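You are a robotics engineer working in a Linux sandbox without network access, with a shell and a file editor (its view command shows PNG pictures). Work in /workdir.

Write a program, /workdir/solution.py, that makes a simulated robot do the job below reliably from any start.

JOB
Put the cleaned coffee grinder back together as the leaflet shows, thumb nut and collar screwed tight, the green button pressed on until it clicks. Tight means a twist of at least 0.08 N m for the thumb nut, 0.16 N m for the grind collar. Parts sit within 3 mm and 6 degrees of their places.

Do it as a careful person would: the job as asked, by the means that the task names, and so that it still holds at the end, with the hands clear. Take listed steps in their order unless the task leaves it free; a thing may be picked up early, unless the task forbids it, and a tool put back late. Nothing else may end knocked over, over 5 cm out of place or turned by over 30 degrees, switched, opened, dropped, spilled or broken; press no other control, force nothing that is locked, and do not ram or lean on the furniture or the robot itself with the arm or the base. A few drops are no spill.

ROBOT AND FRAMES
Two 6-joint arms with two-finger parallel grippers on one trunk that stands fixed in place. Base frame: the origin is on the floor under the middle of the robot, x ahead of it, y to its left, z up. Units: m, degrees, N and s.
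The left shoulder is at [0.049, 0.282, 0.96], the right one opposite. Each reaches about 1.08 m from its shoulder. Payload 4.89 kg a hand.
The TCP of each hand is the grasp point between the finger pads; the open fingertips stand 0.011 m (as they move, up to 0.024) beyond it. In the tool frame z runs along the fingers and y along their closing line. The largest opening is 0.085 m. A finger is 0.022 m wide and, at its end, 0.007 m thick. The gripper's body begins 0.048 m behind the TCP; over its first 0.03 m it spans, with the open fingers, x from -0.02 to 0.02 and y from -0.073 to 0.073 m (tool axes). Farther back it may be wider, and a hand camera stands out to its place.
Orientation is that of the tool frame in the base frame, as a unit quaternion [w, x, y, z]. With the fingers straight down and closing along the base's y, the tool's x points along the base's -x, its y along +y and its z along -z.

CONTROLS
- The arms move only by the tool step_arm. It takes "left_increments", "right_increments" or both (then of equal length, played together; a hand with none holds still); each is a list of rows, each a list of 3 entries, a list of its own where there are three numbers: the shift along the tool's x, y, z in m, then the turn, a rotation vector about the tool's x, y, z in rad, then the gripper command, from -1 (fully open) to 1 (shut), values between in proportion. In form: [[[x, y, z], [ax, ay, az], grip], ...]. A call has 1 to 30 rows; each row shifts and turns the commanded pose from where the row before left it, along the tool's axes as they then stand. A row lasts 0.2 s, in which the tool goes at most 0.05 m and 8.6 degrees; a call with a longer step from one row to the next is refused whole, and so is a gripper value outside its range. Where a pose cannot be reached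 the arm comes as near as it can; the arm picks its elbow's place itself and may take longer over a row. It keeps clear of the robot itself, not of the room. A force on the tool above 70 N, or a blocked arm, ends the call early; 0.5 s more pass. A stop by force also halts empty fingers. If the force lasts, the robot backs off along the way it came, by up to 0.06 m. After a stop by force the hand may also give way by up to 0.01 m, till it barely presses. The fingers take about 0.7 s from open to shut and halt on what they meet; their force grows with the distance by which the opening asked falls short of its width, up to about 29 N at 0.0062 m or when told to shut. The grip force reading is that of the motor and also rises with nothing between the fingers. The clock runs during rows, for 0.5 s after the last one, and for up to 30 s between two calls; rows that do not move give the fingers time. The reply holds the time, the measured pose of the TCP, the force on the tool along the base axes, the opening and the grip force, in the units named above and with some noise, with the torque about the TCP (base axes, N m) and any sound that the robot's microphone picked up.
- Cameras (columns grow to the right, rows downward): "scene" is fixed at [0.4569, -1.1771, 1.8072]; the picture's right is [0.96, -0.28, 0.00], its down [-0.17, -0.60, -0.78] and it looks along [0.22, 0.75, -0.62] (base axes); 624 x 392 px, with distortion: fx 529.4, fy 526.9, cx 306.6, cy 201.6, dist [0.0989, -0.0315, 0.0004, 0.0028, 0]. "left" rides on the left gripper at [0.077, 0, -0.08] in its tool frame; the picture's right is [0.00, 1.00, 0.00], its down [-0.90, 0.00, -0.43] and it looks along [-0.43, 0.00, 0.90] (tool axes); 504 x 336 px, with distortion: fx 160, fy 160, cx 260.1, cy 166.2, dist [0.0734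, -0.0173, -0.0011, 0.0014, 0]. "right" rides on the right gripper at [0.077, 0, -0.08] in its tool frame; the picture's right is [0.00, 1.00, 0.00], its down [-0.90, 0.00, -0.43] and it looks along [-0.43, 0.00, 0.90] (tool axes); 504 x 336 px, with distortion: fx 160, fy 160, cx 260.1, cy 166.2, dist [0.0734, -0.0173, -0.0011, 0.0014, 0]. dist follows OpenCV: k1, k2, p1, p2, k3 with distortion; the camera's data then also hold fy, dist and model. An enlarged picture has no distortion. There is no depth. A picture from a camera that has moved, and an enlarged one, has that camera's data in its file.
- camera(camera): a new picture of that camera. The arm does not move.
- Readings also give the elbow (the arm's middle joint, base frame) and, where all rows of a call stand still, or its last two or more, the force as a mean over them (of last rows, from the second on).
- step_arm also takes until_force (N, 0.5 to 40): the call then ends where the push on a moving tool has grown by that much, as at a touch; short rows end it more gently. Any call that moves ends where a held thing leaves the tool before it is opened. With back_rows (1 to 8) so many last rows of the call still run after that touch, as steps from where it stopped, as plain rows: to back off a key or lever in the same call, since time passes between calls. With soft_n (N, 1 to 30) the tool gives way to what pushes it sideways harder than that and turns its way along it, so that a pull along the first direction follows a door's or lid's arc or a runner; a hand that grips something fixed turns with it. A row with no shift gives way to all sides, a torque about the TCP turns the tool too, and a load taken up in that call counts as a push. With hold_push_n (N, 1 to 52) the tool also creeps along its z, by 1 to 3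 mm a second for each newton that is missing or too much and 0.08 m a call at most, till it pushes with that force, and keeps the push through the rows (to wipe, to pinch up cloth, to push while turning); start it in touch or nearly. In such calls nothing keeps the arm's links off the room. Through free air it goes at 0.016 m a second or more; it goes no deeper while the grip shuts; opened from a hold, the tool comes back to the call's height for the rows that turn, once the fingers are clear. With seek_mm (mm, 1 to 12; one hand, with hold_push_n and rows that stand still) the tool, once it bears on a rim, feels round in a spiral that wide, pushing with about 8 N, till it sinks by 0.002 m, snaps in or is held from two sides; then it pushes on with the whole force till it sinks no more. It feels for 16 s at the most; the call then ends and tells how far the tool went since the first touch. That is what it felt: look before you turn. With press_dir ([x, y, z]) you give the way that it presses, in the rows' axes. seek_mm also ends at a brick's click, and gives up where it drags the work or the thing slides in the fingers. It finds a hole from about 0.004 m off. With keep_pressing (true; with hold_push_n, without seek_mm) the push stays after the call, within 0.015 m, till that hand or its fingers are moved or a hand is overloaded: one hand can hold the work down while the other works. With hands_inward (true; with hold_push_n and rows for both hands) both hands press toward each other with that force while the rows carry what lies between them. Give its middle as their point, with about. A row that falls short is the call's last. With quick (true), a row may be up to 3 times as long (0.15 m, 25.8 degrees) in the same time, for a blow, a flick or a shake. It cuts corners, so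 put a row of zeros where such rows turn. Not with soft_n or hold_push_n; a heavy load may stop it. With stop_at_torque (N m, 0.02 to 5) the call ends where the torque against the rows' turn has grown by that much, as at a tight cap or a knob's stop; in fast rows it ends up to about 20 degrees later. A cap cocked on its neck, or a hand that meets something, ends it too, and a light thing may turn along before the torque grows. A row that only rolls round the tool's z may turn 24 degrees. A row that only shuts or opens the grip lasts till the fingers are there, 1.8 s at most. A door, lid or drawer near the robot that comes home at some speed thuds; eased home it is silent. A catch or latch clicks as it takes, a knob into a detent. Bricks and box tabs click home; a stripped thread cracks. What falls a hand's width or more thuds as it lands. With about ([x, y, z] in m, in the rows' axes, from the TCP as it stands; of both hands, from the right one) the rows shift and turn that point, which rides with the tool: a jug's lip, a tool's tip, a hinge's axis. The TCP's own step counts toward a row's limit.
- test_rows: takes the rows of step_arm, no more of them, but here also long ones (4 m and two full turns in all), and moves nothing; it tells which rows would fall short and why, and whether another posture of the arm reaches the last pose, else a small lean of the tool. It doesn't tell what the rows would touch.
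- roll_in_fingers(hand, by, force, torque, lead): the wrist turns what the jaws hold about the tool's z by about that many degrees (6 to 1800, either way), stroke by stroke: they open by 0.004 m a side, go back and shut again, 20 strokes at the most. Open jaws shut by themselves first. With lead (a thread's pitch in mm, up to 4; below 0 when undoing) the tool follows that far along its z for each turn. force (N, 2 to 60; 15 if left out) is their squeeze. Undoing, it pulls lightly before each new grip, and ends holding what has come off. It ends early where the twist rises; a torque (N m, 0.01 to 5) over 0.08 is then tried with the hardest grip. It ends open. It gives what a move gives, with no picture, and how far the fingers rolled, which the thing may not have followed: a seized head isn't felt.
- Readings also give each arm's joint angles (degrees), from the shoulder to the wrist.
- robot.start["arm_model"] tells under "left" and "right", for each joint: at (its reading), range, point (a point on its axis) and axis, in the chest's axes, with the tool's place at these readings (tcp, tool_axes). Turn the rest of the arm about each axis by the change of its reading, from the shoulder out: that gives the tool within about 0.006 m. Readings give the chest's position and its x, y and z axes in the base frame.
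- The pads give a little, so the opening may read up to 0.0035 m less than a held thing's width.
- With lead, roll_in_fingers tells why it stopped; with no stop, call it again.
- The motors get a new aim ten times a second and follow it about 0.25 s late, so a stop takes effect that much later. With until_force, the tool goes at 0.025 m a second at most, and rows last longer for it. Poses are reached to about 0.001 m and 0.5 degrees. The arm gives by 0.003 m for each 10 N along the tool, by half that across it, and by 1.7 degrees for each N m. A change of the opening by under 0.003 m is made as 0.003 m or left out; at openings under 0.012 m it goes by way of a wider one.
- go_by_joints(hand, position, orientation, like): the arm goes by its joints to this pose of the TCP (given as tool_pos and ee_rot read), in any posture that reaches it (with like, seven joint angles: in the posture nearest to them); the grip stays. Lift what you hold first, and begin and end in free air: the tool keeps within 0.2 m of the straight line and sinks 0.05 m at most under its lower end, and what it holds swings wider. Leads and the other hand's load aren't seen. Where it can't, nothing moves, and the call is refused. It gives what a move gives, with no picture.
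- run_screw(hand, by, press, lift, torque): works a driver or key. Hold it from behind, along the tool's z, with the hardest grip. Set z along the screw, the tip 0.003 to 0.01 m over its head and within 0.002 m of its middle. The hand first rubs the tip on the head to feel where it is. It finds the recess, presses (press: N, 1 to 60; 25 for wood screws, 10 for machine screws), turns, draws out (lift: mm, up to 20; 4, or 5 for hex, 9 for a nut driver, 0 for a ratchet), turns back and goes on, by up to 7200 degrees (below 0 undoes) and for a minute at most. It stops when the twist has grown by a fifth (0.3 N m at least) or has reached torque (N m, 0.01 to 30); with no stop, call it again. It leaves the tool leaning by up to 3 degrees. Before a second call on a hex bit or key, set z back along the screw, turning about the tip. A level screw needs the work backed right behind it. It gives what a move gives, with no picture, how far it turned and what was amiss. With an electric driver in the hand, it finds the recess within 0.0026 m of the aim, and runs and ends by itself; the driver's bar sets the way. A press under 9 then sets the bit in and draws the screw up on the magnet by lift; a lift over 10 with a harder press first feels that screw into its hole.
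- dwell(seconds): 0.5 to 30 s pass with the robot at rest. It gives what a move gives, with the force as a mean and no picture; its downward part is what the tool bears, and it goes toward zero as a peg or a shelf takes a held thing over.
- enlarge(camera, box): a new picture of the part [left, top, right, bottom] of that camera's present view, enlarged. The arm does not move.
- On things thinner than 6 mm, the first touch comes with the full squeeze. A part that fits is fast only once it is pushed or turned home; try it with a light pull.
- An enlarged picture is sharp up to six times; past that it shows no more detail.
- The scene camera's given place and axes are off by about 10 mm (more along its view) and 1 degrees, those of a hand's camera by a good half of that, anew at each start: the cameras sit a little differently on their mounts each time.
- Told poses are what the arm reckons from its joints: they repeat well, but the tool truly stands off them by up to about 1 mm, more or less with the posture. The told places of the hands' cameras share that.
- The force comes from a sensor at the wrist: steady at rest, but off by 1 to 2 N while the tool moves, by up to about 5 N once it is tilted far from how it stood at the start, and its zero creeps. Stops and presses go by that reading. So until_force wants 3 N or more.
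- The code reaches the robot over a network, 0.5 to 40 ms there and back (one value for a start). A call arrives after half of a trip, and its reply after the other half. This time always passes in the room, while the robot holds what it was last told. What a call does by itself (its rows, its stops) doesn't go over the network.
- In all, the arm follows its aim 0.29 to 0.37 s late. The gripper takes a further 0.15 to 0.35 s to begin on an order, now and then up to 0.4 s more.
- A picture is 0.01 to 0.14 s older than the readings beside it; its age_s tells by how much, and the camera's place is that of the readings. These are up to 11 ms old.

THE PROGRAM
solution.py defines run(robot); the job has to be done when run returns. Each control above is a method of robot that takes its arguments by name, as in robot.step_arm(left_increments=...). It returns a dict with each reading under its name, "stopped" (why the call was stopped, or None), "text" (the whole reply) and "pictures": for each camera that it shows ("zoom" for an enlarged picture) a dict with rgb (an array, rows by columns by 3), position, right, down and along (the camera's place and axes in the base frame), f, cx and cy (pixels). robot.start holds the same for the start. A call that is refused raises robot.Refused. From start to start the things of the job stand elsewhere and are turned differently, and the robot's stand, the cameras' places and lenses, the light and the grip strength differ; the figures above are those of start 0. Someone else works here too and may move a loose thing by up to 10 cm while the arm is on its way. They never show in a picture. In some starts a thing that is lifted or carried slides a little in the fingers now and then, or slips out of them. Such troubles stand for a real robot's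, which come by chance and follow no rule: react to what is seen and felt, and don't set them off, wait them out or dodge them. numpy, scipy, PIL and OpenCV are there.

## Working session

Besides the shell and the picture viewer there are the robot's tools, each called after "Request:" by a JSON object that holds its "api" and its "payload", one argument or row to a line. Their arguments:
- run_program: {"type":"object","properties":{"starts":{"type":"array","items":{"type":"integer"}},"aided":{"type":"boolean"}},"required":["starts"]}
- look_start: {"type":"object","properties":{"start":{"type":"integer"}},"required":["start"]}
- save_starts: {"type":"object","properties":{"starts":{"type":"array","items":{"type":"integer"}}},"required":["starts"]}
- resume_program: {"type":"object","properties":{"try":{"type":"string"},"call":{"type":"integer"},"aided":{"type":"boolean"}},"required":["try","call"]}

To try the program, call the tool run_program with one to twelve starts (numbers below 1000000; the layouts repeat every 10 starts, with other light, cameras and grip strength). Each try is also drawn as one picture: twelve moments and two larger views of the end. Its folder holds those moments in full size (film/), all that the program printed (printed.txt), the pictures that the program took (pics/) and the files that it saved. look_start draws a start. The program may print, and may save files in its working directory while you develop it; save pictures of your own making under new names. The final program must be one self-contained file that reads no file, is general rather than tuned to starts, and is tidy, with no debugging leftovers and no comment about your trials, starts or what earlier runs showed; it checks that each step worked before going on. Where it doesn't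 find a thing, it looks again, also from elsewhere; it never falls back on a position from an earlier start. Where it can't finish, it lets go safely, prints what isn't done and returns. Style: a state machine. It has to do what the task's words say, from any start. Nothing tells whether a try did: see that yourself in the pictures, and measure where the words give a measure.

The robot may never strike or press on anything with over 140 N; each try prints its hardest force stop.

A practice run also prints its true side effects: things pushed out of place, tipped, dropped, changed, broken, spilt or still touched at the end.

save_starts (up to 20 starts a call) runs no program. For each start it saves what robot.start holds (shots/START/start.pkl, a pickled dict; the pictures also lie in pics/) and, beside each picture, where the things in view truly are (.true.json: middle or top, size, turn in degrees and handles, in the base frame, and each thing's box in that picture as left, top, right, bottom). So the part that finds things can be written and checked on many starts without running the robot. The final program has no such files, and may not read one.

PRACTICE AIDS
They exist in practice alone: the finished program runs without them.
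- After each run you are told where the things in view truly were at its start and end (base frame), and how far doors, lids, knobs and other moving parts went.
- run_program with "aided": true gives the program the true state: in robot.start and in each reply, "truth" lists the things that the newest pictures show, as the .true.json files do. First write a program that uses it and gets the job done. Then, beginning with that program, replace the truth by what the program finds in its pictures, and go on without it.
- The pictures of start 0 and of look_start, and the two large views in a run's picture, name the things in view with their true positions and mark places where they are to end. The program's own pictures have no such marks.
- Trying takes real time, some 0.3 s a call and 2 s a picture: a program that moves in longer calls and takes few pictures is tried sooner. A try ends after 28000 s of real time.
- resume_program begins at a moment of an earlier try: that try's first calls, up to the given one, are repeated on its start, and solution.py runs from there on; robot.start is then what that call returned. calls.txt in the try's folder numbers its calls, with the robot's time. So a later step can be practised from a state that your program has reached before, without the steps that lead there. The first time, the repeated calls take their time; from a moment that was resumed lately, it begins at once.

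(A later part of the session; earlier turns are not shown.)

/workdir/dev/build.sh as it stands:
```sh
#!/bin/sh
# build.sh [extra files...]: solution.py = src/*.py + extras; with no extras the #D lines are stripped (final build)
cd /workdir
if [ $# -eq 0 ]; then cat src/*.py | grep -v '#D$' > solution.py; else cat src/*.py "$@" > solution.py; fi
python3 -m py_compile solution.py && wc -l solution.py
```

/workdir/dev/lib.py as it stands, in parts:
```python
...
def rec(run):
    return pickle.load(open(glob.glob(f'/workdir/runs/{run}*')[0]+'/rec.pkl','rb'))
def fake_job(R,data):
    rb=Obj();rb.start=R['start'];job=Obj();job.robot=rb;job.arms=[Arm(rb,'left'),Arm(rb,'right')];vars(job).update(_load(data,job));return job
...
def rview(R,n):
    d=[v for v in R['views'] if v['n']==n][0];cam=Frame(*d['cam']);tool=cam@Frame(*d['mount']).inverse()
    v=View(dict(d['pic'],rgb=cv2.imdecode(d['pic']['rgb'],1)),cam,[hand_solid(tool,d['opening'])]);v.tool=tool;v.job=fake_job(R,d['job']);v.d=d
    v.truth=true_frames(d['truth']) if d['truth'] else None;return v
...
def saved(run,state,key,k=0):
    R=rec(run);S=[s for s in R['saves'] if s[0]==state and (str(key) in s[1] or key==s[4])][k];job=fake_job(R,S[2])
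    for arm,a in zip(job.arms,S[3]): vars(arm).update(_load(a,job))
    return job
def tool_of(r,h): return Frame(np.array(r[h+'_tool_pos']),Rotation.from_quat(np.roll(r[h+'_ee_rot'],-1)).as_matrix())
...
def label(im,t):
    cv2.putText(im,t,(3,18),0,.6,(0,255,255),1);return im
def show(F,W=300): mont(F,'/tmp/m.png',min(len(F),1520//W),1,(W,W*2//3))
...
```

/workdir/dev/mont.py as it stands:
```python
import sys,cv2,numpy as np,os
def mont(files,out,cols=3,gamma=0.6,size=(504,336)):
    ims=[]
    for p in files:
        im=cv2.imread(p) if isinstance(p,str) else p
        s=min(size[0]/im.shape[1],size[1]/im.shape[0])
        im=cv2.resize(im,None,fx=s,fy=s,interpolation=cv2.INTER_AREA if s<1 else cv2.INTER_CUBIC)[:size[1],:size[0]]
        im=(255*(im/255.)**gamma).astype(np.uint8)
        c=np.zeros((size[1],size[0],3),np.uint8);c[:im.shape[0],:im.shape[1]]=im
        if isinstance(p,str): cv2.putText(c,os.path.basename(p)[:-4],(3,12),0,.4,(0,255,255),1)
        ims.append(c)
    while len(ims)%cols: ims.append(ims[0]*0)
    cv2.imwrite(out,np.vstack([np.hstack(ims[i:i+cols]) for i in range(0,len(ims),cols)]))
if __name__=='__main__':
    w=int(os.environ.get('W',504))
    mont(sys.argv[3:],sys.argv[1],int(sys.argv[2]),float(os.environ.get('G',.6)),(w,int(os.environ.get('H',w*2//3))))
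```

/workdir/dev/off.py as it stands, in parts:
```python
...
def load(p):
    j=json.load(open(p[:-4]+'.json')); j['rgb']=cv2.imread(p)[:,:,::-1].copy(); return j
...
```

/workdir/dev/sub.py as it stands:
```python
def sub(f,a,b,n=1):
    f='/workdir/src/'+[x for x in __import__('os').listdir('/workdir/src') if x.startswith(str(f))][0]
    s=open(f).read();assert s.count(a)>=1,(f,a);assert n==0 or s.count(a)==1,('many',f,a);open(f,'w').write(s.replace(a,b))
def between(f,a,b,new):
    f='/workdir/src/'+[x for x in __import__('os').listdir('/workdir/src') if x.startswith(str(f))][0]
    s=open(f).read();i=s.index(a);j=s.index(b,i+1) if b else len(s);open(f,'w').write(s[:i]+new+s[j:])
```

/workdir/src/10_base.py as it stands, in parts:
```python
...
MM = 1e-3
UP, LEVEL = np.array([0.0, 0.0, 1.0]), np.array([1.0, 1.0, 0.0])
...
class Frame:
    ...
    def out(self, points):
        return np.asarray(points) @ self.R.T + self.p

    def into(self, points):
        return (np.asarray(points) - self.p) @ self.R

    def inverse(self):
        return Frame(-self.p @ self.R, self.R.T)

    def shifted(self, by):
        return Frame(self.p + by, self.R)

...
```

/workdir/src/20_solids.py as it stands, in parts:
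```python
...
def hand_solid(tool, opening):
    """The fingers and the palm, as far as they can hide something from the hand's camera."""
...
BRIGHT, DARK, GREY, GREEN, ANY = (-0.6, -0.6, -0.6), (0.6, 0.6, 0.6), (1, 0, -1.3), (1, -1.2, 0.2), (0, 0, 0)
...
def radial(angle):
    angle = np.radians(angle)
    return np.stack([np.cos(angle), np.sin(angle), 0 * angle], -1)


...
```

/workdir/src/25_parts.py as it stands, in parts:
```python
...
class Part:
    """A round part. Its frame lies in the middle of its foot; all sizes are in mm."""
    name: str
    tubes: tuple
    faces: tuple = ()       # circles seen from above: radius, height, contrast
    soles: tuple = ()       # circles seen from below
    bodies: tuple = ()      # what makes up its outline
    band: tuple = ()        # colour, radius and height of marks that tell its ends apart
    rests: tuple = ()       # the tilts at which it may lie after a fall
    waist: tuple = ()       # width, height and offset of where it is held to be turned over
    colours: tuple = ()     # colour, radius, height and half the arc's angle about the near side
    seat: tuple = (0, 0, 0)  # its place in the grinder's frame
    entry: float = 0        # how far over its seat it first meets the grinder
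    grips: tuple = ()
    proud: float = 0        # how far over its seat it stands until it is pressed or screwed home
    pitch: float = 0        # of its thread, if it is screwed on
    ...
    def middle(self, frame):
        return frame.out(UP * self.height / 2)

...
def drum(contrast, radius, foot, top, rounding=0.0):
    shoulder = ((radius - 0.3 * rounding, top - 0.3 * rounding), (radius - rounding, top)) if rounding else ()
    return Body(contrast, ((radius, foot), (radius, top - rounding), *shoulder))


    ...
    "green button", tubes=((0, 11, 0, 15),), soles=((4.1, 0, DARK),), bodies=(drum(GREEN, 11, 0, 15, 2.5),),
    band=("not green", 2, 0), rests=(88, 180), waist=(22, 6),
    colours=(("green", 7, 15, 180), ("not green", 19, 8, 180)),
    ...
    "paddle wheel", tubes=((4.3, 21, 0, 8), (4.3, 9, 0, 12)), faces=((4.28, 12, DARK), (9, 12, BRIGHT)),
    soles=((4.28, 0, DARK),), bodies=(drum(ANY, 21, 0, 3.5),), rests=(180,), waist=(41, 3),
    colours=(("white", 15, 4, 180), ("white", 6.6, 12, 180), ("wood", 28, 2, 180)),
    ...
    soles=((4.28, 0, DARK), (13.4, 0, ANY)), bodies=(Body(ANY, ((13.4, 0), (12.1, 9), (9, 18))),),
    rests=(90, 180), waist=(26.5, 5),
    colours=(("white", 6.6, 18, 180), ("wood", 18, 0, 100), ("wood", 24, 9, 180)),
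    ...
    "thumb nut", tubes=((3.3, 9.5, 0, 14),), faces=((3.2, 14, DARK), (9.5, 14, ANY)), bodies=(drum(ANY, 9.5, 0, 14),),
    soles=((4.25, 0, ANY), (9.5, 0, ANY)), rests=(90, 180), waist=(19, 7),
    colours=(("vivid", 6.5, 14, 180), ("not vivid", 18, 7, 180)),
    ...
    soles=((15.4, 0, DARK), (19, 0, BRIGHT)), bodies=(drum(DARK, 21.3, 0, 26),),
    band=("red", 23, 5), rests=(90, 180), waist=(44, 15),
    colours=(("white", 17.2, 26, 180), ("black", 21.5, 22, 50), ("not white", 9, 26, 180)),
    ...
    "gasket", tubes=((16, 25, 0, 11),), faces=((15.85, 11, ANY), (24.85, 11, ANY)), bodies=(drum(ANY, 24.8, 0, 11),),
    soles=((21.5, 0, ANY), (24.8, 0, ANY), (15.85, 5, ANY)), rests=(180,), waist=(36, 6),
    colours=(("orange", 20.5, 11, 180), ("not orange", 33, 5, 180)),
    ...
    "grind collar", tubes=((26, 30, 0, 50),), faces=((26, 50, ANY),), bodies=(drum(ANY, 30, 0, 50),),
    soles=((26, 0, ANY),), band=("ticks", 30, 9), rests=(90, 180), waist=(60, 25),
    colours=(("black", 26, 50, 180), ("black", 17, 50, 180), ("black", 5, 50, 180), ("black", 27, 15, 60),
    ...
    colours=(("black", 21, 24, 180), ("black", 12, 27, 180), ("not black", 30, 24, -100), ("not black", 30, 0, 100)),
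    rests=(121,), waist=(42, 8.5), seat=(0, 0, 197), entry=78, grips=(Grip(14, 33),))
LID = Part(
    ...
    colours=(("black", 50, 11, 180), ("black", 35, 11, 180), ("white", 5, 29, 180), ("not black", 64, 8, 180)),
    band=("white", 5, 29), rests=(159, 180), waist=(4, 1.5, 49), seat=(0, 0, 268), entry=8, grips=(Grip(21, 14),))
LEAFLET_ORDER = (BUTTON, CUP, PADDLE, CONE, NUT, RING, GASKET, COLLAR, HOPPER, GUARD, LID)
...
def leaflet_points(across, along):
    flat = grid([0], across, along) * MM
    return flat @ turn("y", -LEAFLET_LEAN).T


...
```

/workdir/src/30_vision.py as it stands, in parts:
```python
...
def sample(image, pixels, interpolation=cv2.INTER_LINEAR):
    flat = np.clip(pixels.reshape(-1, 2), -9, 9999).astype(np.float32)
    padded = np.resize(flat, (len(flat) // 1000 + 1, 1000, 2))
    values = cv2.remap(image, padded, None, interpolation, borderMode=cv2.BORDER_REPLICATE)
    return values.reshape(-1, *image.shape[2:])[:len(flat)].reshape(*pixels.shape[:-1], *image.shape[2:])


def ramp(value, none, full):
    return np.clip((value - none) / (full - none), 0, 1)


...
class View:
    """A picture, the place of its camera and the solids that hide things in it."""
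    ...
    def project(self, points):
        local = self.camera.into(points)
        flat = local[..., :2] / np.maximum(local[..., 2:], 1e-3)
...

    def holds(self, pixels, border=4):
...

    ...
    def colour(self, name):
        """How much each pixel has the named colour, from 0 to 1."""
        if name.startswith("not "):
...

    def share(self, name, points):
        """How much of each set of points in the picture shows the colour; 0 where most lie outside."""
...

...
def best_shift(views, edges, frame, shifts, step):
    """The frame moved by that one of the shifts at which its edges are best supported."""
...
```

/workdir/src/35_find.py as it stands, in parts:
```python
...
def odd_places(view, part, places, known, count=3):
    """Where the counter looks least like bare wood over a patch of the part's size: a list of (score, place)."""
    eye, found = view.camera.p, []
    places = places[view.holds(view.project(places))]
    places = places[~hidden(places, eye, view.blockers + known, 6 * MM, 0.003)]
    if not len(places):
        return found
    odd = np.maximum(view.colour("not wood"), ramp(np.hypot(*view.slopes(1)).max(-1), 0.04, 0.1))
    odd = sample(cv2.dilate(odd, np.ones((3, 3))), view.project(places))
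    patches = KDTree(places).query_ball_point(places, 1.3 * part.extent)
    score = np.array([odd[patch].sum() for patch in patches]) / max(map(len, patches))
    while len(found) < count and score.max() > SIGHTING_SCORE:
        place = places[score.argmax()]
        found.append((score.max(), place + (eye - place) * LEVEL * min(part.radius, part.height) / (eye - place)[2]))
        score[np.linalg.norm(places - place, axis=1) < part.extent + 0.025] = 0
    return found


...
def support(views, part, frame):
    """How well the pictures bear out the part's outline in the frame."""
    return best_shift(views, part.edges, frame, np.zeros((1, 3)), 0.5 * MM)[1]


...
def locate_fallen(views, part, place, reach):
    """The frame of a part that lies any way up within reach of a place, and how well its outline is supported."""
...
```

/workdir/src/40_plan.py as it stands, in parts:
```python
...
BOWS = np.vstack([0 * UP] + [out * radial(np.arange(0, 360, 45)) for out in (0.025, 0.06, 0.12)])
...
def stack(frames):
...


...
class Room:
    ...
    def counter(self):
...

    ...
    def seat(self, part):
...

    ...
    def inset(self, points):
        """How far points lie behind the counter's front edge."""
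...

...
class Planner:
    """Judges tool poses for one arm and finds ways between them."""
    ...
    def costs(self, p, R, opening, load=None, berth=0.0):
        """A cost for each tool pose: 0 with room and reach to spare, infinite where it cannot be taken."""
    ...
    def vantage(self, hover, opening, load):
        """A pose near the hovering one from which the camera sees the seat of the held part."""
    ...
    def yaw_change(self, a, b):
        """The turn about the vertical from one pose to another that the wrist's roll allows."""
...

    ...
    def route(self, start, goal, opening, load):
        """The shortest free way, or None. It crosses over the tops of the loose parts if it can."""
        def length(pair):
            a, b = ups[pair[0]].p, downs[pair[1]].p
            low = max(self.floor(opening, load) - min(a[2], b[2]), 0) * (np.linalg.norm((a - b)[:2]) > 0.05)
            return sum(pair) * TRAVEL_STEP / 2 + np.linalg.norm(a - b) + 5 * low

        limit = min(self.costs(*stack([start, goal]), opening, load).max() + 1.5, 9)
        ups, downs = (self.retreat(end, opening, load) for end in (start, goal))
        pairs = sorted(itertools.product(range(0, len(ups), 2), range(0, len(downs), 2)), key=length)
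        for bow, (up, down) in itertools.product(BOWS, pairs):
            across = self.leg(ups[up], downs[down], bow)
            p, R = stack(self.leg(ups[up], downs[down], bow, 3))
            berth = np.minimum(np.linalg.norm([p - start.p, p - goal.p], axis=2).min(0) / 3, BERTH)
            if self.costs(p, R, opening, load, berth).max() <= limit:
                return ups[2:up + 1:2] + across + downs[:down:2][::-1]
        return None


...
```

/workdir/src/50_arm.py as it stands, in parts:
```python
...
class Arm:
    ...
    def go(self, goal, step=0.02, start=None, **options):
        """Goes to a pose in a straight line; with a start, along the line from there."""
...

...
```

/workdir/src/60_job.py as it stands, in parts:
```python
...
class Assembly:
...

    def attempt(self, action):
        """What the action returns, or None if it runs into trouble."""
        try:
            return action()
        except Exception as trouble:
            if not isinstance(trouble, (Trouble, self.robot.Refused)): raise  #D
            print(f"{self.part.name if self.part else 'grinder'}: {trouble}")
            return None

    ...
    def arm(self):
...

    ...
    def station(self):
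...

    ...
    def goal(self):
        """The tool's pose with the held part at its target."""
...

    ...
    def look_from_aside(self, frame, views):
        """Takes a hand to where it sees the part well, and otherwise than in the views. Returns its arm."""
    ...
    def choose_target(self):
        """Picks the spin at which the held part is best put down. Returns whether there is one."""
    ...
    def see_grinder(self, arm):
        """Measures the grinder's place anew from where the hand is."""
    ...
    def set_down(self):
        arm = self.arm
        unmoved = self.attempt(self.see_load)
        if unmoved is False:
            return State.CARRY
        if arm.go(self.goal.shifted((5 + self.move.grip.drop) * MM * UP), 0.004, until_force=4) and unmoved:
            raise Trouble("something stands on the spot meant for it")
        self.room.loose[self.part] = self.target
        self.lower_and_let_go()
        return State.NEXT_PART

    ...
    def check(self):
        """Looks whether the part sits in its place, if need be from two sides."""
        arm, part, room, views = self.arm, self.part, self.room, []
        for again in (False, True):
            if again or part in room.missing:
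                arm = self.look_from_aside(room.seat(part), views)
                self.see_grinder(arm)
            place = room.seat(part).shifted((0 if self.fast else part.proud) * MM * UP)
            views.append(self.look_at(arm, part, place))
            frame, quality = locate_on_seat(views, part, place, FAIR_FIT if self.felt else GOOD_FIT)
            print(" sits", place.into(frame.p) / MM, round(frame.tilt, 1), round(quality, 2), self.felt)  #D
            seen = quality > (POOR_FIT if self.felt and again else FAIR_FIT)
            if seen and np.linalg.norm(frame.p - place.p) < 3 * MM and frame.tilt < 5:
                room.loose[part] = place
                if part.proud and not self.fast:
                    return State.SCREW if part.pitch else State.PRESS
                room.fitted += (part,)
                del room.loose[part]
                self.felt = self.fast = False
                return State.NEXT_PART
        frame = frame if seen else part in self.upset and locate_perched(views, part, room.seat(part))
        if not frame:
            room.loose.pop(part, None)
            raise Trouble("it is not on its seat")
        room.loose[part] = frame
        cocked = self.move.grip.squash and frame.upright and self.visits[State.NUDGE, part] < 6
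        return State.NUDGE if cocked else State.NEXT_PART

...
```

View /tmp/m.png

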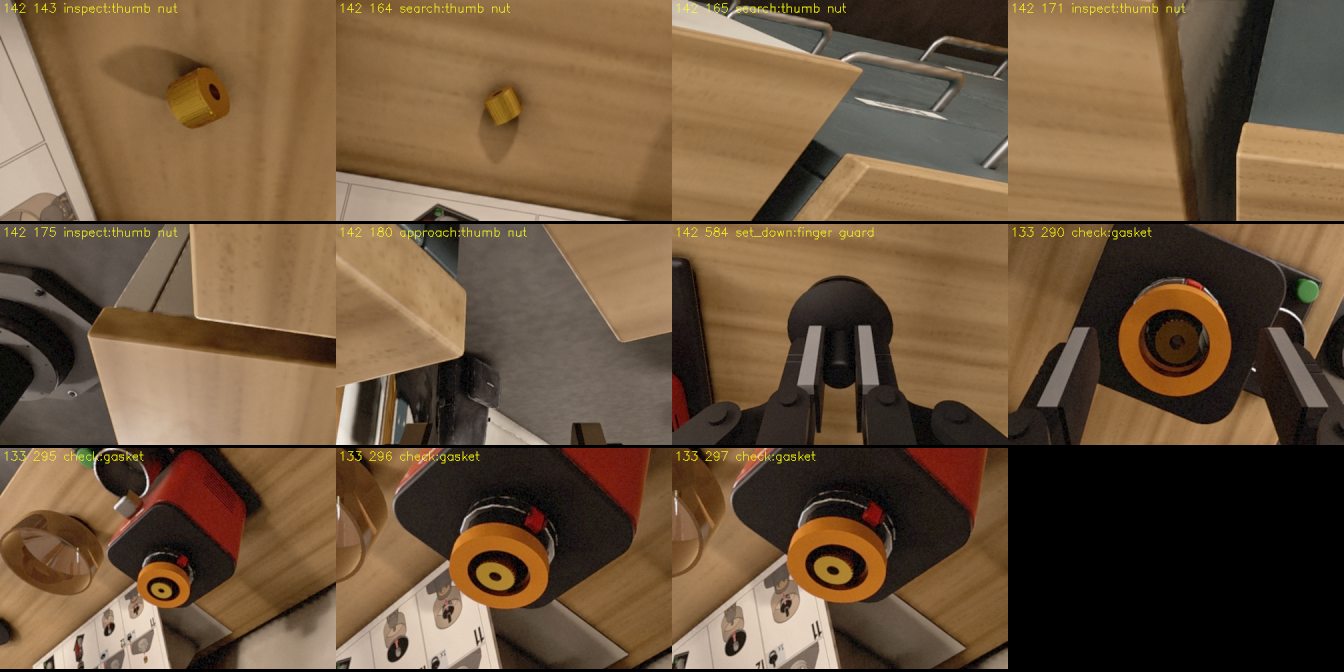

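```bash
cd /workdir && sed -n 1,110p src/30_vision*; cat dev/t_fall2.py
```

```text
# ---------------------------------------------------------------- pictures

def told_camera(picture):
    axes = np.array([picture["right"], picture["down"], picture["along"]], float).T
    return Frame(np.array(picture["position"], float), Rotation.from_matrix(axes).as_matrix())


def sample(image, pixels, interpolation=cv2.INTER_LINEAR):
    flat = np.clip(pixels.reshape(-1, 2), -9, 9999).astype(np.float32)
    padded = np.resize(flat, (len(flat) // 1000 + 1, 1000, 2))
    values = cv2.remap(image, padded, None, interpolation, borderMode=cv2.BORDER_REPLICATE)
    return values.reshape(-1, *image.shape[2:])[:len(flat)].reshape(*pixels.shape[:-1], *image.shape[2:])


def ramp(value, none, full):
    return np.clip((value - none) / (full - none), 0, 1)


def colour_maps(image):
    """Colour classes by two ratios that hardly change with the light."""
    red, green, blue = np.moveaxis(image, -1, 0)
    redness, yellowness = (red - green) / (red + green + 4), (green - blue) / (green + blue + 4)
    grey = ramp(yellowness, 0.26, 0.16) * ramp(np.abs(redness - 0.05), 0.25, 0.15)
    deep = ramp(yellowness, 0.42, 0.54)
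    return {"grey": grey,
            "white": grey * ramp(green, 14, 34),
            "black": np.maximum(grey * ramp(green, 70, 30), ramp(red, 16, 8)),
            "wood": ramp(yellowness, 0.16, 0.25) * ramp(yellowness, 0.66, 0.54) * ramp(np.abs(redness - 0.24), 0.2, 0.14),
            "vivid": np.maximum(deep * ramp(redness, 0.02, 0.1), ramp(redness, 0.38, 0.48)),
            "orange": deep * ramp(redness, 0.28, 0.35),
            "red": ramp(redness, 0.4, 0.5) * ramp(yellowness, 0.62, 0.5),
            "green": ramp(redness, -0.08, -0.22),
            "ticks": grey * ramp(green / (cv2.morphologyEx(green, cv2.MORPH_OPEN, np.ones((11, 11))) + 8), 1.5, 2.2)}


def edge_strength(change, contrast):
    return np.where(contrast.any(-1), np.maximum((change * contrast).sum(-1), 0), np.linalg.norm(change, axis=-1))


class View:
    """A picture, the place of its camera and the solids that hide things in it."""

    def __init__(self, picture, camera, blockers=()):
        self.camera, self.blockers = camera, list(blockers)
        self.focal = np.array([picture["f"], picture.get("fy", picture["f"])])
        self.centre = np.array([picture["cx"], picture["cy"]])
        self.distortion = picture.get("dist", (0.0, 0.0))
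        self.image = cv2.GaussianBlur(np.asarray(picture["rgb"], np.float32), (0, 0), 0.8)
        self.size = np.array(self.image.shape[1::-1])
        self.cache = {}

    def project(self, points):
        local = self.camera.into(points)
        flat = local[..., :2] / np.maximum(local[..., 2:], 1e-3)
        square = np.minimum((flat ** 2).sum(-1, keepdims=True), 4)
        return flat * (1 + self.distortion[0] * square + self.distortion[1] * square ** 2) * self.focal + self.centre

    def holds(self, pixels, border=4):
        return ((pixels > border) & (pixels < self.size - 1 - border)).all(-1)

    def pixels_per_metre(self, point):
        return self.focal[0] / max(self.camera.into(point)[2], 0.02)

    def slopes(self, blur):
        """Gradients of the colour's logarithm along the columns and the rows."""
        if blur not in self.cache:
            soft = cv2.GaussianBlur(np.log(self.image + 8), (0, 0), blur)
            self.cache[blur] = [cv2.Sobel(soft, -1, a, 1 - a) * blur / 8 for a in (1, 0)]
        return self.cache[blur]

    def colour(self, name):
        """How much each pixel has the named colour, from 0 to 1."""
        if name.startswith("not "):
            return 1 - self.colour(name[4:])
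        if name not in self.cache:
            self.cache.update(colour_maps(self.image))
        return self.cache[name]

    def share(self, name, points):
        """How much of each set of points in the picture shows the colour; 0 where most lie outside."""
        pixels = self.project(points)
        inside = self.holds(pixels, 0)
        return (sample(self.colour(name), pixels) * inside).sum(-1) / np.maximum(inside.sum(-1), 0.6 * inside.shape[-1])

    def outline(self, edges, frame):
        """The edge samples in sight: their points, their normals in the picture, their contrast."""
        eye = frame.into(self.camera.p)
        rows = edges(eye)
        across = unit(np.cross(rows[:, TANGENT], rows[:, POINT] - eye))
        across *= np.sign((across * rows[:, OUTWARD]).sum(1))[:, None]
        points = frame.out(rows[:, POINT] + across * rows[:, FILLET, None])
        pixels = self.project(points)
        along = unit(self.project(points + 1e-4 * rows[:, TANGENT] @ frame.R.T) - pixels)
        normal = np.stack([along[:, 1], -along[:, 0]], 1)
        normal *= np.sign((normal * (self.project(points + 1e-4 * across @ frame.R.T) - pixels)).sum(1))[:, None]
        seen = self.holds(pixels) & ~hidden(points, self.camera.p, self.blockers)
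        return points[seen], normal[seen], rows[seen, CONTRAST]

    def edge_support(self, edges, frame, shifts, blur):
        """For each shift of the frame and each edge sample, how well the picture's slopes agree (up to 1)."""
        points, normal, contrast = self.outline(edges, frame)
        if not len(points):
            return np.zeros((len(shifts), 0))
        pixels = self.project(points + shifts[:, None])
        dx, dy = (sample(slope, pixels) for slope in self.slopes(blur))
        outward = dx * normal[:, :1] + dy * normal[:, 1:]
        agreement = (outward ** 2).sum(-1) / ((dx ** 2 + dy ** 2).sum(-1) + 1e-9)
        strength = edge_strength(outward, contrast)
import lib
from lib import *
lib.print=lambda *a,**k:None
C=pickle.load(open('/workdir/keep/fall.pkl','rb'))
for run,n,name,VV,t in sorted(C,key=lambda c:c[2]):
    part=[p for p in LEAFLET_ORDER if p.name==name][0]
    V=[View(dict(pic,rgb=cv2.imdecode(pic['rgb'],1)),Frame(*cam),[hand_solid(Frame(*cam)@Frame(*mount).inverse(),opening)]) for pic,cam,mount,opening in VV]
    place=np.r_[t['centre'][:2],.822 if t['foot_top_z'][0]<.83 else .836]
    if not all(v.holds(v.project(place),40) for v in V): continue
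    DEBUG.clear();locate_fallen(V,part,place,part.extent*.6);out=[];best=[]
    for key in (lambda r:r[2]*r[4],lambda r:(r[2]+r[3])*r[4]):
        S=sorted(DEBUG,key=key,reverse=True);b=S[0];o=[r for r in S if r[0]!=b[0] or (b[0]%180 and abs(wrap(r[1]-b[1]))>40)]
        out.append('%3d/%4d %.2f'%(b[0],b[1],key(b)/key(o[0]) if o else 9));best.append((b,key(b)/key(o[0]) if o else 9))
    flag=''.join('X' if abs(b[0]-t['tilt'])>15 else '.' for b,_ in best)+('D' if abs(wrap(best[0][0][1]-best[1][0][1]))>40 else '')
    if flag!='..' or min(m for _,m in best)<1.15: print(run,n,name,t['tilt'],'|',*out,flag)
```

```bash
cd /workdir && cat > dev/t_tint.py <<'E'
import lib
from lib import *
lib.print=lambda *a,**k:None
import builtins,collections
C=pickle.load(open('/workdir/keep/fall.pkl','rb'))
N=['grey','white','black','not wood','vivid','orange','green'];res=collections.defaultdict(list)
def pts(part): return np.vstack([radial(np.arange(0,360,15))*(r0+r1)/2+UP*(z0+z1)/2 for r0,r1,z0,z1 in part.tubes])*MM
for run,n,name,VV,t in sorted(C,key=lambda c:c[2]):
    part=[p for p in LEAFLET_ORDER if p.name==name][0]
    V=[View(dict(pic,rgb=cv2.imdecode(pic['rgb'],1)),Frame(*cam),[hand_solid(Frame(*cam)@Frame(*mount).inverse(),opening)]) for pic,cam,mount,opening in VV]
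    place=np.r_[t['centre'][:2],.822 if t['foot_top_z'][0]<.83 else .836]
    if not all(v.holds(v.project(place),40) for v in V) or len(res[name])>40: continue
    f,s=locate_fallen(V,part,place,part.extent*.6)
    if np.linalg.norm(part.middle(f)-t['centre'])>.01: continue
    for v in V: res[name].append([v.share(c,f.out(pts(part))) for c in N]+[s])
builtins.print(N)
for k,r in res.items():
    r=np.array(r);builtins.print(k,len(r),'min',r.min(0).round(2),'p20',np.percentile(r,20,axis=0).round(2))
E
cd dev && time python3 t_tint.py; grep -n "_SUPPORT\b.*=\|_FIT\b.*= *0" ../src/*.py | head -3
```

```text
['grey', 'white', 'black', 'not wood', 'vivid', 'orange', 'green']
bean hopper 6 min [0.11 0.06 0.04 0.13 0.   0.   0.   0.41] p20 [0.15 0.07 0.08 0.14 0.01 0.   0.   0.41]
cone burr 14 min [0.26 0.25 0.02 0.31 0.   0.   0.   0.45] p20 [0.33 0.31 0.09 0.4  0.   0.   0.   0.54]
finger guard 14 min [0.61 0.   0.81 0.73 0.   0.   0.   0.35] p20 [0.88 0.   0.95 0.97 0.   0.   0.   0.45]
gasket 10 min [0.   0.   0.   0.64 0.93 0.7  0.   0.69] p20 [0.   0.   0.   0.82 0.98 0.83 0.   0.69]
green button 20 min [0.   0.   0.   1.   0.   0.   0.54 0.53] p20 [0.   0.   0.   1.   0.   0.   0.97 0.6 ]
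grind collar 12 min [0.61 0.   0.73 0.77 0.   0.   0.   0.54] p20 [0.73 0.   0.83 0.84 0.   0.   0.   0.61]
grounds cup 30 min [0.11 0.02 0.01 0.13 0.   0.   0.   0.47] p20 [0.16 0.04 0.05 0.17 0.   0.   0.   0.54]
hopper lid 18 min [0.93 0.03 0.61 0.92 0.   0.   0.   0.69] p20 [0.95 0.25 0.7  0.97 0.   0.   0.   0.73]
paddle wheel 12 min [0.92 0.88 0.02 0.91 0.   0.   0.   0.36] p20 [0.97 0.9  0.09 0.98 0.   0.   0.   0.67]
ring burr 22 min [0.3  0.   0.32 0.47 0.   0.   0.   0.32] p20 [0.4  0.08 0.5  0.58 0.05 0.   0.   0.5 ]
thumb nut 20 min [0.   0.   0.   0.55 0.   0.   0.   0.32] p20 [0.   0.   0.   0.81 0.86 0.02 0.   0.61]
../src/10_base.py:22:SIGHTING_SCORE, POOR_FIT, FAIR_FIT, CLEAR_FIT, GOOD_FIT = 0.15, 0.33, 0.45, 0.6, 0.86
../src/10_base.py:23:FAIR_SUPPORT, PERCHED_SUPPORT, CLEAR_SUPPORT = 0.27, 0.42, 0.5
../src/60_job.py:174:        if score > (CLEAR_SUPPORT if self.hunts[part] <= len(STANCES) else FAIR_SUPPORT):
real	0m58.088s
user	0m58.081s
sys	0m0.176s
```

```bash
cd /workdir && python3 - <<'E'
import sys; sys.path.insert(0,'dev')
from sub import *
sub(30,'''    return {"grey": grey,
''','''    return {"any": np.ones_like(grey),
            "grey": grey,
''')
sub(25,'''    band: tuple = ()  ''','''    tint: str = "any"       # the colour that it shows however it lies
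    band: tuple = ()  ''')
sub(25,'''    band=("not green", 2, 0), rests''','''    tint="green", band=("not green", 2, 0), rests''')
sub(25,'''bodies=(drum(ANY, 21, 0, 3.5),), rests''','''bodies=(drum(ANY, 21, 0, 3.5),), tint="white", rests''')
sub(25,'''    rests=(90, 180), waist=(26.5, 5),''','''    tint="grey", rests=(90, 180), waist=(26.5, 5),''')
sub(25,'''(9.5, 0, ANY)), rests=(90, 180), waist=(19, 7),''','''(9.5, 0, ANY)), tint="vivid", rests=(90, 180), waist=(19, 7),''')
sub(25,'''    band=("red", 23, 5), rests''','''    tint="black", band=("red", 23, 5), rests''')
sub(25,'''(15.85, 5, ANY)), rests=(180,)''','''(15.85, 5, ANY)), tint="orange", rests=(180,)''')
sub(25,'''    soles=((26, 0, ANY),), band''','''    soles=((26, 0, ANY),), tint="black", band''')
sub(25,'''    rests=(121,), waist''','''    tint="black", rests=(121,), waist''')
sub(25,'''    band=("white", 5, 29), rests=(159, 180), waist=(4, 1.5, 49), seat''','''    tint="black", band=("white", 5, 29), rests=(159, 180), waist=(4, 1.5, 49),
    seat''')
sub(35,'''    odd = sample(cv2.dilate(odd, np.ones((3, 3))), view.project(places))''','''    odd = sample(cv2.dilate(odd * (1 + view.colour(part.tint)) / 2, np.ones((3, 3))), view.project(places))''')
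sub(35,'''    """How well the pictures bear out the part's outline in the frame."""
    return best_shift(views, part.edges, frame, np.zeros((1, 3)), 0.5 * MM)[1]
''','''    """How well the pictures bear out the part's outline and tint in the frame."""
    inner = np.vstack([radial(np.arange(0, 360, 15)) * (r0 + r1) + UP * (z0 + z1) for r0, r1, z0, z1 in part.tubes]) / 2
    tinted = max(view.share(part.tint, frame.out(inner * MM)) for view in views)
    return best_shift(views, part.edges, frame, np.zeros((1, 3)), 0.5 * MM)[1] * ramp(tinted, 0, 0.25)
''')
sub(60,'''        if arm.go(self.goal.shifted((5 + self.move.grip.drop) * MM * UP), 0.004, until_force=4) and unmoved:
            raise''','''        touched = arm.go(self.goal.shifted((5 + self.move.grip.drop) * MM * UP), 0.004, until_force=4)
        if touched and unmoved and self.attempt(self.see_load):
            raise''')
sub(60,'''                arm = self.look_from_aside(room.seat(part), views)
                self.see_grinder(arm)
''','''                arm = self.look_from_aside(room.seat(part), views)
                self.attempt(self.see_grinder, arm)
''')
sub(60,'''    def attempt(self, action):
        """What the action returns, or None if it runs into trouble."""
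        try:
            return action()''','''    def attempt(self, action, *arguments):
        """What the action returns, or None if it runs into trouble."""
        try:
            return action(*arguments)''')
E
dev/build.sh dev/rec.py; grep -n "support(" src/*.py | cut -c1-150; cd dev; time python3 t_fall2.py
```

```text
2274 solution.py
src/30_vision.py:102:    def edge_support(self, edges, frame, shifts, blur):
src/30_vision.py:132:        columns.append(view.edge_support(edges, frame, shifts, blur))
src/35_find.py:131:def support(views, part, frame):
src/35_find.py:170:            score = support(views, part, frame)
src/35_find.py:226:    frame = max(fits, key=lambda fit: support(views, part, fit))
src/35_find.py:227:    print(" perched", seat.into(part.middle(frame)) / MM, frame.tilt, support(views, part, frame))  #D
src/35_find.py:228:    return frame if support(views, part, frame) > PERCHED_SUPPORT else None
041_start82 219 cone burr 0 |  90/ 129 inf  90/ 129 1.26 XX
040_start83 622 gasket 180 | 180/   0 1.16 180/   0 1.09 ..
033_start50 289 grind collar 180 | 180/   0 1.11 180/   0 1.10 ..
033_start50 303 paddle wheel 26 | 180/   0 1.40 180/   0 1.44 XX
047_start92 252 paddle wheel 97 |   0/   0 1.06 180/   0 1.44 XX
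041_start84 400 ring burr 180 | 180/   0 1.06 180/   0 1.06 ..
033_start53 258 thumb nut 180 | 180/   0 1.10 180/   0 1.09 ..
041_start84 270 thumb nut 180 | 180/   0 1.02 180/   0 1.15 ..
049_start107 191 thumb nut 180 |   0/   0 1.03 180/   0 1.14 X./workdir/dev/t_fall2.py:13: RuntimeWarning: divide by zero encountered in scalar divide
  out.append('%3d/%4d %.2f'%(b[0],b[1],key(b)/key(o[0]) if o else 9));best.append((b,key(b)/key(o[0]) if o else 9))

real	0m54.920s
user	0m54.936s
sys	0m0.156s
```

```bash
cd /workdir && dev/py <<'E'
C=pickle.load(open('/workdir/keep/fall.pkl','rb'));F=[]
for run,n,name,VV,t in C:
    if name=='cone burr':
        print(run,n,t['centre'],t['tilt'])
        F+=[label(cv2.imdecode(v[0]['rgb'],1)[:,:,::-1].copy(),f'{run[-3:]} {n}') for v in VV]
show(F[:16],250)
E
```

```text
033_start53 241 [0.85, 0.037, 0.831] 180
033_start54 230 [0.758, 0.483, 0.831] 180
033_start55 242 [0.823, 0.212, 0.836] 90
040_start83 364 [0.782, 0.018, 0.831] 0
041_start82 219 [0.805, 0.068, 0.873] 0
041_start84 211 [0.733, 0.575, 0.831] 0
041_start88 211 [0.729, 0.448, 0.831] 0
047_start92 338 [0.804, 0.064, 0.831] 0
```

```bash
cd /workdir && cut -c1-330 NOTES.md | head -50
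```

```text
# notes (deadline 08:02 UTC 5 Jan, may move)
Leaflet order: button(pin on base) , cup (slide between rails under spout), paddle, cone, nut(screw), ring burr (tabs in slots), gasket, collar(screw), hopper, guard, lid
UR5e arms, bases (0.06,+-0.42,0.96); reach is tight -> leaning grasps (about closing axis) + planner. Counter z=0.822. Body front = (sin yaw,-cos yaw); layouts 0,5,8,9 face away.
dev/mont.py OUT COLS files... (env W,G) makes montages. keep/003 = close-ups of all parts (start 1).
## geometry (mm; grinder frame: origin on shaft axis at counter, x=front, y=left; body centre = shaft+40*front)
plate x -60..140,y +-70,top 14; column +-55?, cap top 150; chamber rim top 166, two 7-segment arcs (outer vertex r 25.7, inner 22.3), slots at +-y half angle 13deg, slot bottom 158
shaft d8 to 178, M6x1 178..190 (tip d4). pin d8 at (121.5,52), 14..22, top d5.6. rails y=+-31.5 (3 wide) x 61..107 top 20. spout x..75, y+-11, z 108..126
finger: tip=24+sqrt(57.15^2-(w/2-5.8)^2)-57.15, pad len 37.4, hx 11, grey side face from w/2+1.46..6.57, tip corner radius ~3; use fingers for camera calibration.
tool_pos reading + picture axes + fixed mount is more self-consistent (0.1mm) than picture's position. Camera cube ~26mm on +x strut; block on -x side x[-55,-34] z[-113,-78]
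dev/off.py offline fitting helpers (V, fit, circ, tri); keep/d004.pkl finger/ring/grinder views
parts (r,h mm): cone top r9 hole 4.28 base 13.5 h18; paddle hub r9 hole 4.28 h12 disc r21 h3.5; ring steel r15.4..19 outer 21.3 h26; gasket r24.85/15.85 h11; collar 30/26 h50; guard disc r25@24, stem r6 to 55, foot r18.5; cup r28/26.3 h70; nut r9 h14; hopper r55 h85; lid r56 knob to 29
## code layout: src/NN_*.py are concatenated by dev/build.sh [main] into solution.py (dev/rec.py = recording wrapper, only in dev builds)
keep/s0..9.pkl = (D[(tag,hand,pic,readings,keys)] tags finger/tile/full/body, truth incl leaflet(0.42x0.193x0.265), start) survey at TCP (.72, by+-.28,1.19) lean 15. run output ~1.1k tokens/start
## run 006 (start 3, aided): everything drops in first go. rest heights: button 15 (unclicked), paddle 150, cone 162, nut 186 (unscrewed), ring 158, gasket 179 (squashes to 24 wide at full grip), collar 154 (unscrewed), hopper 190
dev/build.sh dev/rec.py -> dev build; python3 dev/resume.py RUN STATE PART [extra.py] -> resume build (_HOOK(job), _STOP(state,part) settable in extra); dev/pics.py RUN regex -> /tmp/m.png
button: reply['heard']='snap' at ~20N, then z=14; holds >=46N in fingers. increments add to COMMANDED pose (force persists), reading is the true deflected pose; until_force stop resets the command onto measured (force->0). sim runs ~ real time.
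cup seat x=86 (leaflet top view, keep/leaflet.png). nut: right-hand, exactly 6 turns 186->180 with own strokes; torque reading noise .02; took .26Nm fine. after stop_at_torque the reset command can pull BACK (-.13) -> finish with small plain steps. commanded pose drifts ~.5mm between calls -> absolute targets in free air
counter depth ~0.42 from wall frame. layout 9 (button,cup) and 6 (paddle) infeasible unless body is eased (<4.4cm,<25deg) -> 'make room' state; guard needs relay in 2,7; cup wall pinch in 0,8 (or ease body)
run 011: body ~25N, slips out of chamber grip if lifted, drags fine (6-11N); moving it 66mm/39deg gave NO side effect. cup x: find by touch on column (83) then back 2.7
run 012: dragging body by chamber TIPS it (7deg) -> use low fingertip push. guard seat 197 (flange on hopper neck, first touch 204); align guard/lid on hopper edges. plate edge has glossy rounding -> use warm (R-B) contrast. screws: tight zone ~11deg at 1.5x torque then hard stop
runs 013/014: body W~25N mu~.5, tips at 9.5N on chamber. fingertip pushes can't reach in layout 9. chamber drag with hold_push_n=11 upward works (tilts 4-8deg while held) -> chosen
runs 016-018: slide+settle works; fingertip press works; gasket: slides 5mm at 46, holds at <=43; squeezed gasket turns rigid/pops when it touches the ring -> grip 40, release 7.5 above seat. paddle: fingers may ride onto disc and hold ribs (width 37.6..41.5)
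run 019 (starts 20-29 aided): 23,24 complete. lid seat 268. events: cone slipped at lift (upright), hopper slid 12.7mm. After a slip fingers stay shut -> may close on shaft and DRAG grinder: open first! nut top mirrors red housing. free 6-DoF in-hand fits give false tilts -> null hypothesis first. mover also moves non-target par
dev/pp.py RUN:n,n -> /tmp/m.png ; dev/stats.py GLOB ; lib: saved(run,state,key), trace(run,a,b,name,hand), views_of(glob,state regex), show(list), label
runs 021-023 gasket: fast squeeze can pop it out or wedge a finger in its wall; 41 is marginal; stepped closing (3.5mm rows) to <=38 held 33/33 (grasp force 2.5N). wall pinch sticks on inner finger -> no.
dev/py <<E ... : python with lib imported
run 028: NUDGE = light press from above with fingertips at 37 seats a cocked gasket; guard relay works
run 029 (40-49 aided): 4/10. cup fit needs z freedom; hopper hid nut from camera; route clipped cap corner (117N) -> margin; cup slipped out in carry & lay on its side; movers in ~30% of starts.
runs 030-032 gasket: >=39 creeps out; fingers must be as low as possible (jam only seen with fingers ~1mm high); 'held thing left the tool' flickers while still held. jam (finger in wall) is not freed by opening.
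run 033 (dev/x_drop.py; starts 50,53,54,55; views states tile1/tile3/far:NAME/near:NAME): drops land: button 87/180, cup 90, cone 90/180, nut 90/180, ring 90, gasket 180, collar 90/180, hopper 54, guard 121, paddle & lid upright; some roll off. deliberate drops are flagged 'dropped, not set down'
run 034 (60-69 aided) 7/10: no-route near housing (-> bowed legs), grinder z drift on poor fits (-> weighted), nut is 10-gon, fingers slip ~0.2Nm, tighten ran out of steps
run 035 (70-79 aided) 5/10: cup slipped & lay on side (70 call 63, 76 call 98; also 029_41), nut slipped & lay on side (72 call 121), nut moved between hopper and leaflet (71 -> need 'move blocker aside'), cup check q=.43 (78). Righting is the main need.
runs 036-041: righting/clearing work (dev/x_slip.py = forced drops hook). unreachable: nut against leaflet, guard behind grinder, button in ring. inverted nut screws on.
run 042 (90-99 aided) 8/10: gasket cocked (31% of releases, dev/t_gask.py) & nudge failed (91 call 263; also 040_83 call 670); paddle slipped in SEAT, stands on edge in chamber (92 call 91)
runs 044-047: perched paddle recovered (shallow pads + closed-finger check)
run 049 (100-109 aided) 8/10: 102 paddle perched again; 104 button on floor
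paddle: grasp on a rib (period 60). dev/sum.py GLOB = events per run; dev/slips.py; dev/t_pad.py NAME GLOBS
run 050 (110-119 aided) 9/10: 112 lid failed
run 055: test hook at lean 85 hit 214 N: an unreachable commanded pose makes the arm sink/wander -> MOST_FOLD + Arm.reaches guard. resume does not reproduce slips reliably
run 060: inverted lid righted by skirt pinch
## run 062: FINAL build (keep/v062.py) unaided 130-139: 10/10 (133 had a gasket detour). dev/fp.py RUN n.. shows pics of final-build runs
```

```bash
cd /workdir && dev/py <<'E'
import glob
F=[]
for d in sorted(glob.glob('/workdir/runs/050_*')):
    run=d.split('/')[-1];R=rec(run);S=[s for s in R['saves'] if s[0].lower()=='plan'][0];job=fake_job(R,S[2]);L=job.room.leaflet
    P=L.out(leaflet_points(np.linspace(-215,215,430),np.linspace(305,-5,310))).reshape(430,310,3).swapaxes(0,1)
    best=None
    for v in R['views']:
        if not v['state'].startswith(('survey','search','approach')): continue
        V=rview(R,v['n']);px=V.project(P[::30,::30]);ins=V.holds(px).mean()*(V.camera.into(P[150,215])[2]>0)
        sc=ins**3*np.sqrt(np.linalg.norm(np.diff(px,axis=0),axis=-1).mean()*np.linalg.norm(np.diff(px,axis=1),axis=-1).mean())
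        if best is None or sc>best[0]: best=sc,V
    V=best[1];F.append(label(sample(V.image,V.project(P)).clip(0,255).astype(np.uint8).copy(),run[-3:]))
show(F,380)
E
```

```text
(no output)
```

View /tmp/m.png

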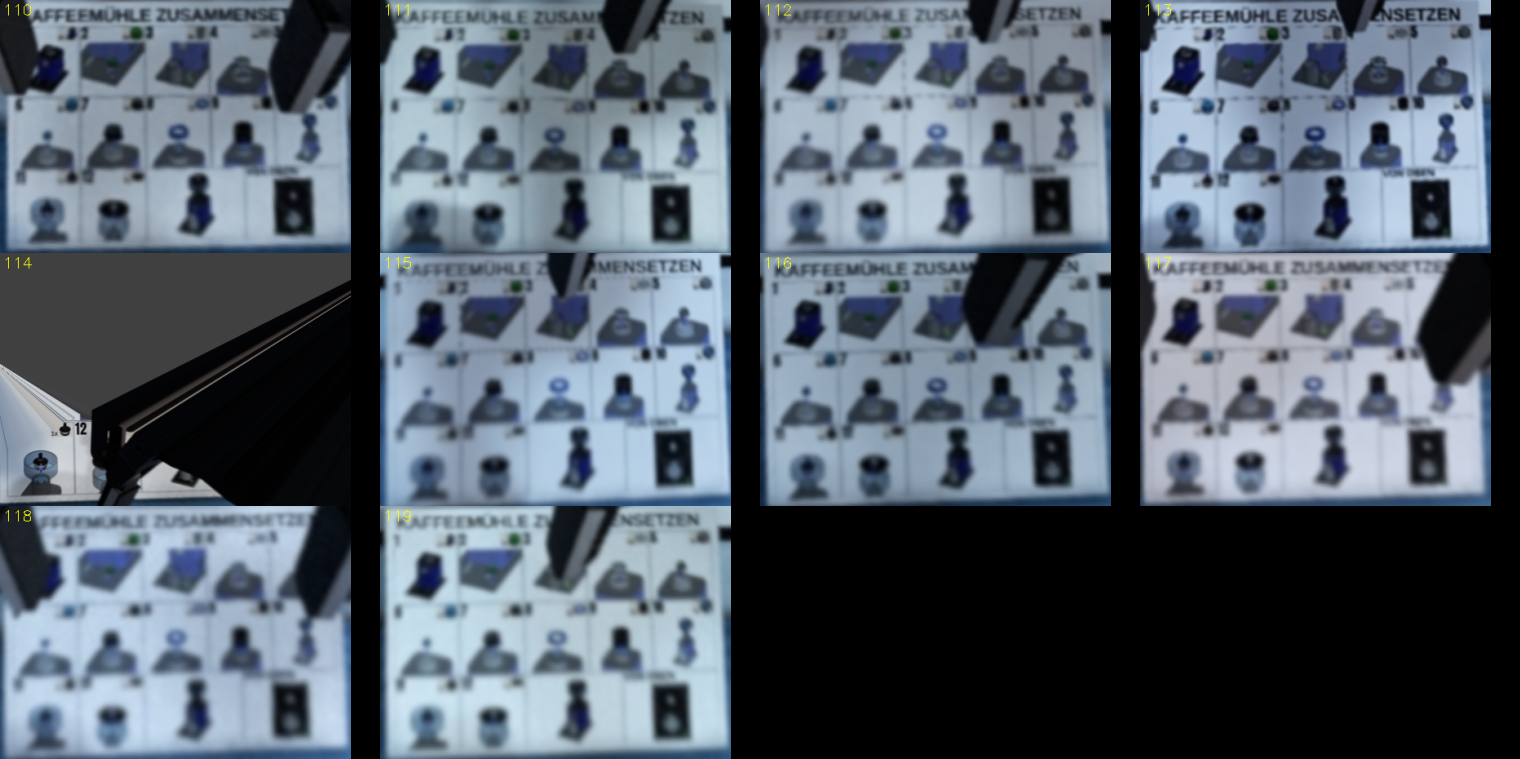

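```bash
cd /workdir && cat > dev/t_edge.py <<'E'
from lib import *
import glob,collections
tot=collections.defaultdict(list)
for d in sorted(sum([glob.glob(f'/workdir/runs/{p}') for p in sys.argv[1:]],[])):
    run=d.split('/')[-1];R=rec(run);S=[s for s in R['saves'] if s[0].lower()=='plan'][0];room=fake_job(R,S[2]).room;out=collections.Counter();last=None
    for e in R['log']:
        r=e['reply'];st,_,name=e['state'].partition(':')
        if e['call']=='step_arm' and st in('carry','align') and last:
            h='left' if 'left_increments' in e['args'] else 'right';T=tool_of(last,h)
            for s,w,g in e['args'][h+'_increments']:
                T=T@Frame(np.array(s),Rotation.from_rotvec(w).as_matrix());i=room.inset(T.p);tot[name].append((i,T.p[2]-.822));out[name[-6:]]+=i<.06
        if 'left_tool_pos' in r: last=r
    print(run[-3:],{k:int(v) for k,v in out.items() if v})
for k,v in tot.items():
    v=np.array(v);print(k,len(v),'beyond',(v[:,0]<0).mean().round(2),'near',(v[:,0]<.06).mean().round(2),'height',np.percentile(v[:,1],[50,90,100]).round(2))
E
cd dev; python3 t_edge.py '050_*'
```

```text
110 {'er lid': 10}
111 {'ds cup': 24, 'e burr': 3}
112 {'g burr': 64, ' guard': 2}
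113 {'button': 12, 'ds cup': 9, 'mb nut': 2, 'collar': 3, 'hopper': 3}
114 {'ds cup': 7, 'gasket': 2, 'er lid': 3}
115 {'mb nut': 4, ' guard': 7}
116 {'button': 3, 'ds cup': 9, 'mb nut': 3, 'hopper': 7}
117 {'ds cup': 49, 'hopper': 4}
118 {'hopper': 7, 'er lid': 18}
119 {'button': 4, ' wheel': 2}
green button 244 beyond 0.0 near 0.08 height [0.14 0.17 0.23]
grounds cup 340 beyond 0.0 near 0.29 height [0.18 0.32 0.37]
paddle wheel 150 beyond 0.0 near 0.01 height [0.23 0.24 0.27]
cone burr 158 beyond 0.0 near 0.02 height [0.22 0.25 0.27]
thumb nut 157 beyond 0.0 near 0.06 height [0.21 0.23 0.25]
ring burr 369 beyond 0.16 near 0.17 height [0.24 0.38 0.38]
gasket 182 beyond 0.0 near 0.01 height [0.23 0.25 0.28]
grind collar 227 beyond 0.0 near 0.01 height [0.25 0.27 0.3 ]
bean hopper 207 beyond 0.0 near 0.1 height [0.31 0.32 0.36]
finger guard 221 beyond 0.0 near 0.04 height [0.33 0.37 0.39]
hopper lid 244 beyond 0.0 near 0.13 height [0.33 0.35 0.38]
```

```bash
cd /workdir && python3 - <<'E'
import sys; sys.path.insert(0,'dev')
from sub import *
sub(40,'''        """The shortest free way, or None. It crosses over the tops of the loose parts if it can."""
''','''        """The shortest free way, or None. If it can, it crosses over the loose parts and keeps a load over the counter."""
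''')
sub(40,'''        limit = min(self.costs(*stack([start, goal])''','''        def overhangs(option):
            bow, a, b = option[0], ups[option[1][0]].p, downs[option[1][1]].p
            insets = self.room.inset(np.array([start.p, goal.p, a, b, (a + b) / 2 + bow]))
            return bool(load) and insets.min() < min(*insets[:2], 0.1) - 0.02

        limit = min(self.costs(*stack([start, goal])''')
sub(40,'''        for bow, (up, down) in itertools.product(BOWS, pairs):''','''        for bow, (up, down) in sorted(itertools.product(BOWS, pairs), key=overhangs):''')
E
dev/build.sh dev/rec.py; dev/py <<'E'
for run,name in (('050_start112','ring'),('050_start117','cup'),('050_start111','cup'),('050_start118','lid'),('063_start142','guard')):
    R=rec(run);n=len([s for s in R['saves'] if s[0].lower()=='carry' and name in s[1]]);key=[s[0] for s in R['saves'] if s[0].lower()=='carry'][0]
    for k in range(n):
        job=saved(run,key,name,k);arm=job.arm;job.choose_target();t=time.time()
        hover=job.goal.shifted(job.station.track[-1]);P=Planner(arm,job.room);g=hover if job.move.spot else P.vantage(hover,arm.opening,job.load)
        w=P.route(arm.pose,g,arm.opening,job.load)
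        I=job.room.inset(np.array([f.p for f in [arm.pose]+w]))
        print(run,name,len(w),I[[0,-1]],I.min().round(2),max(f.p[2] for f in w).round(2),round(P.yaw_change(arm.pose,g)),round(time.time()-t,1))
E
```

```text
2279 solution.pyTraceback (most recent call last):
  File "/workdir/dev/_tmp14904.py", line 5, in <module>
    job=saved(run,key,name,k);arm=job.arm;job.choose_target();t=time.time()
                                  ^^^^^^^
AttributeError: 'Obj' object has no attribute 'arm'. Did you mean: 'arms'?
```

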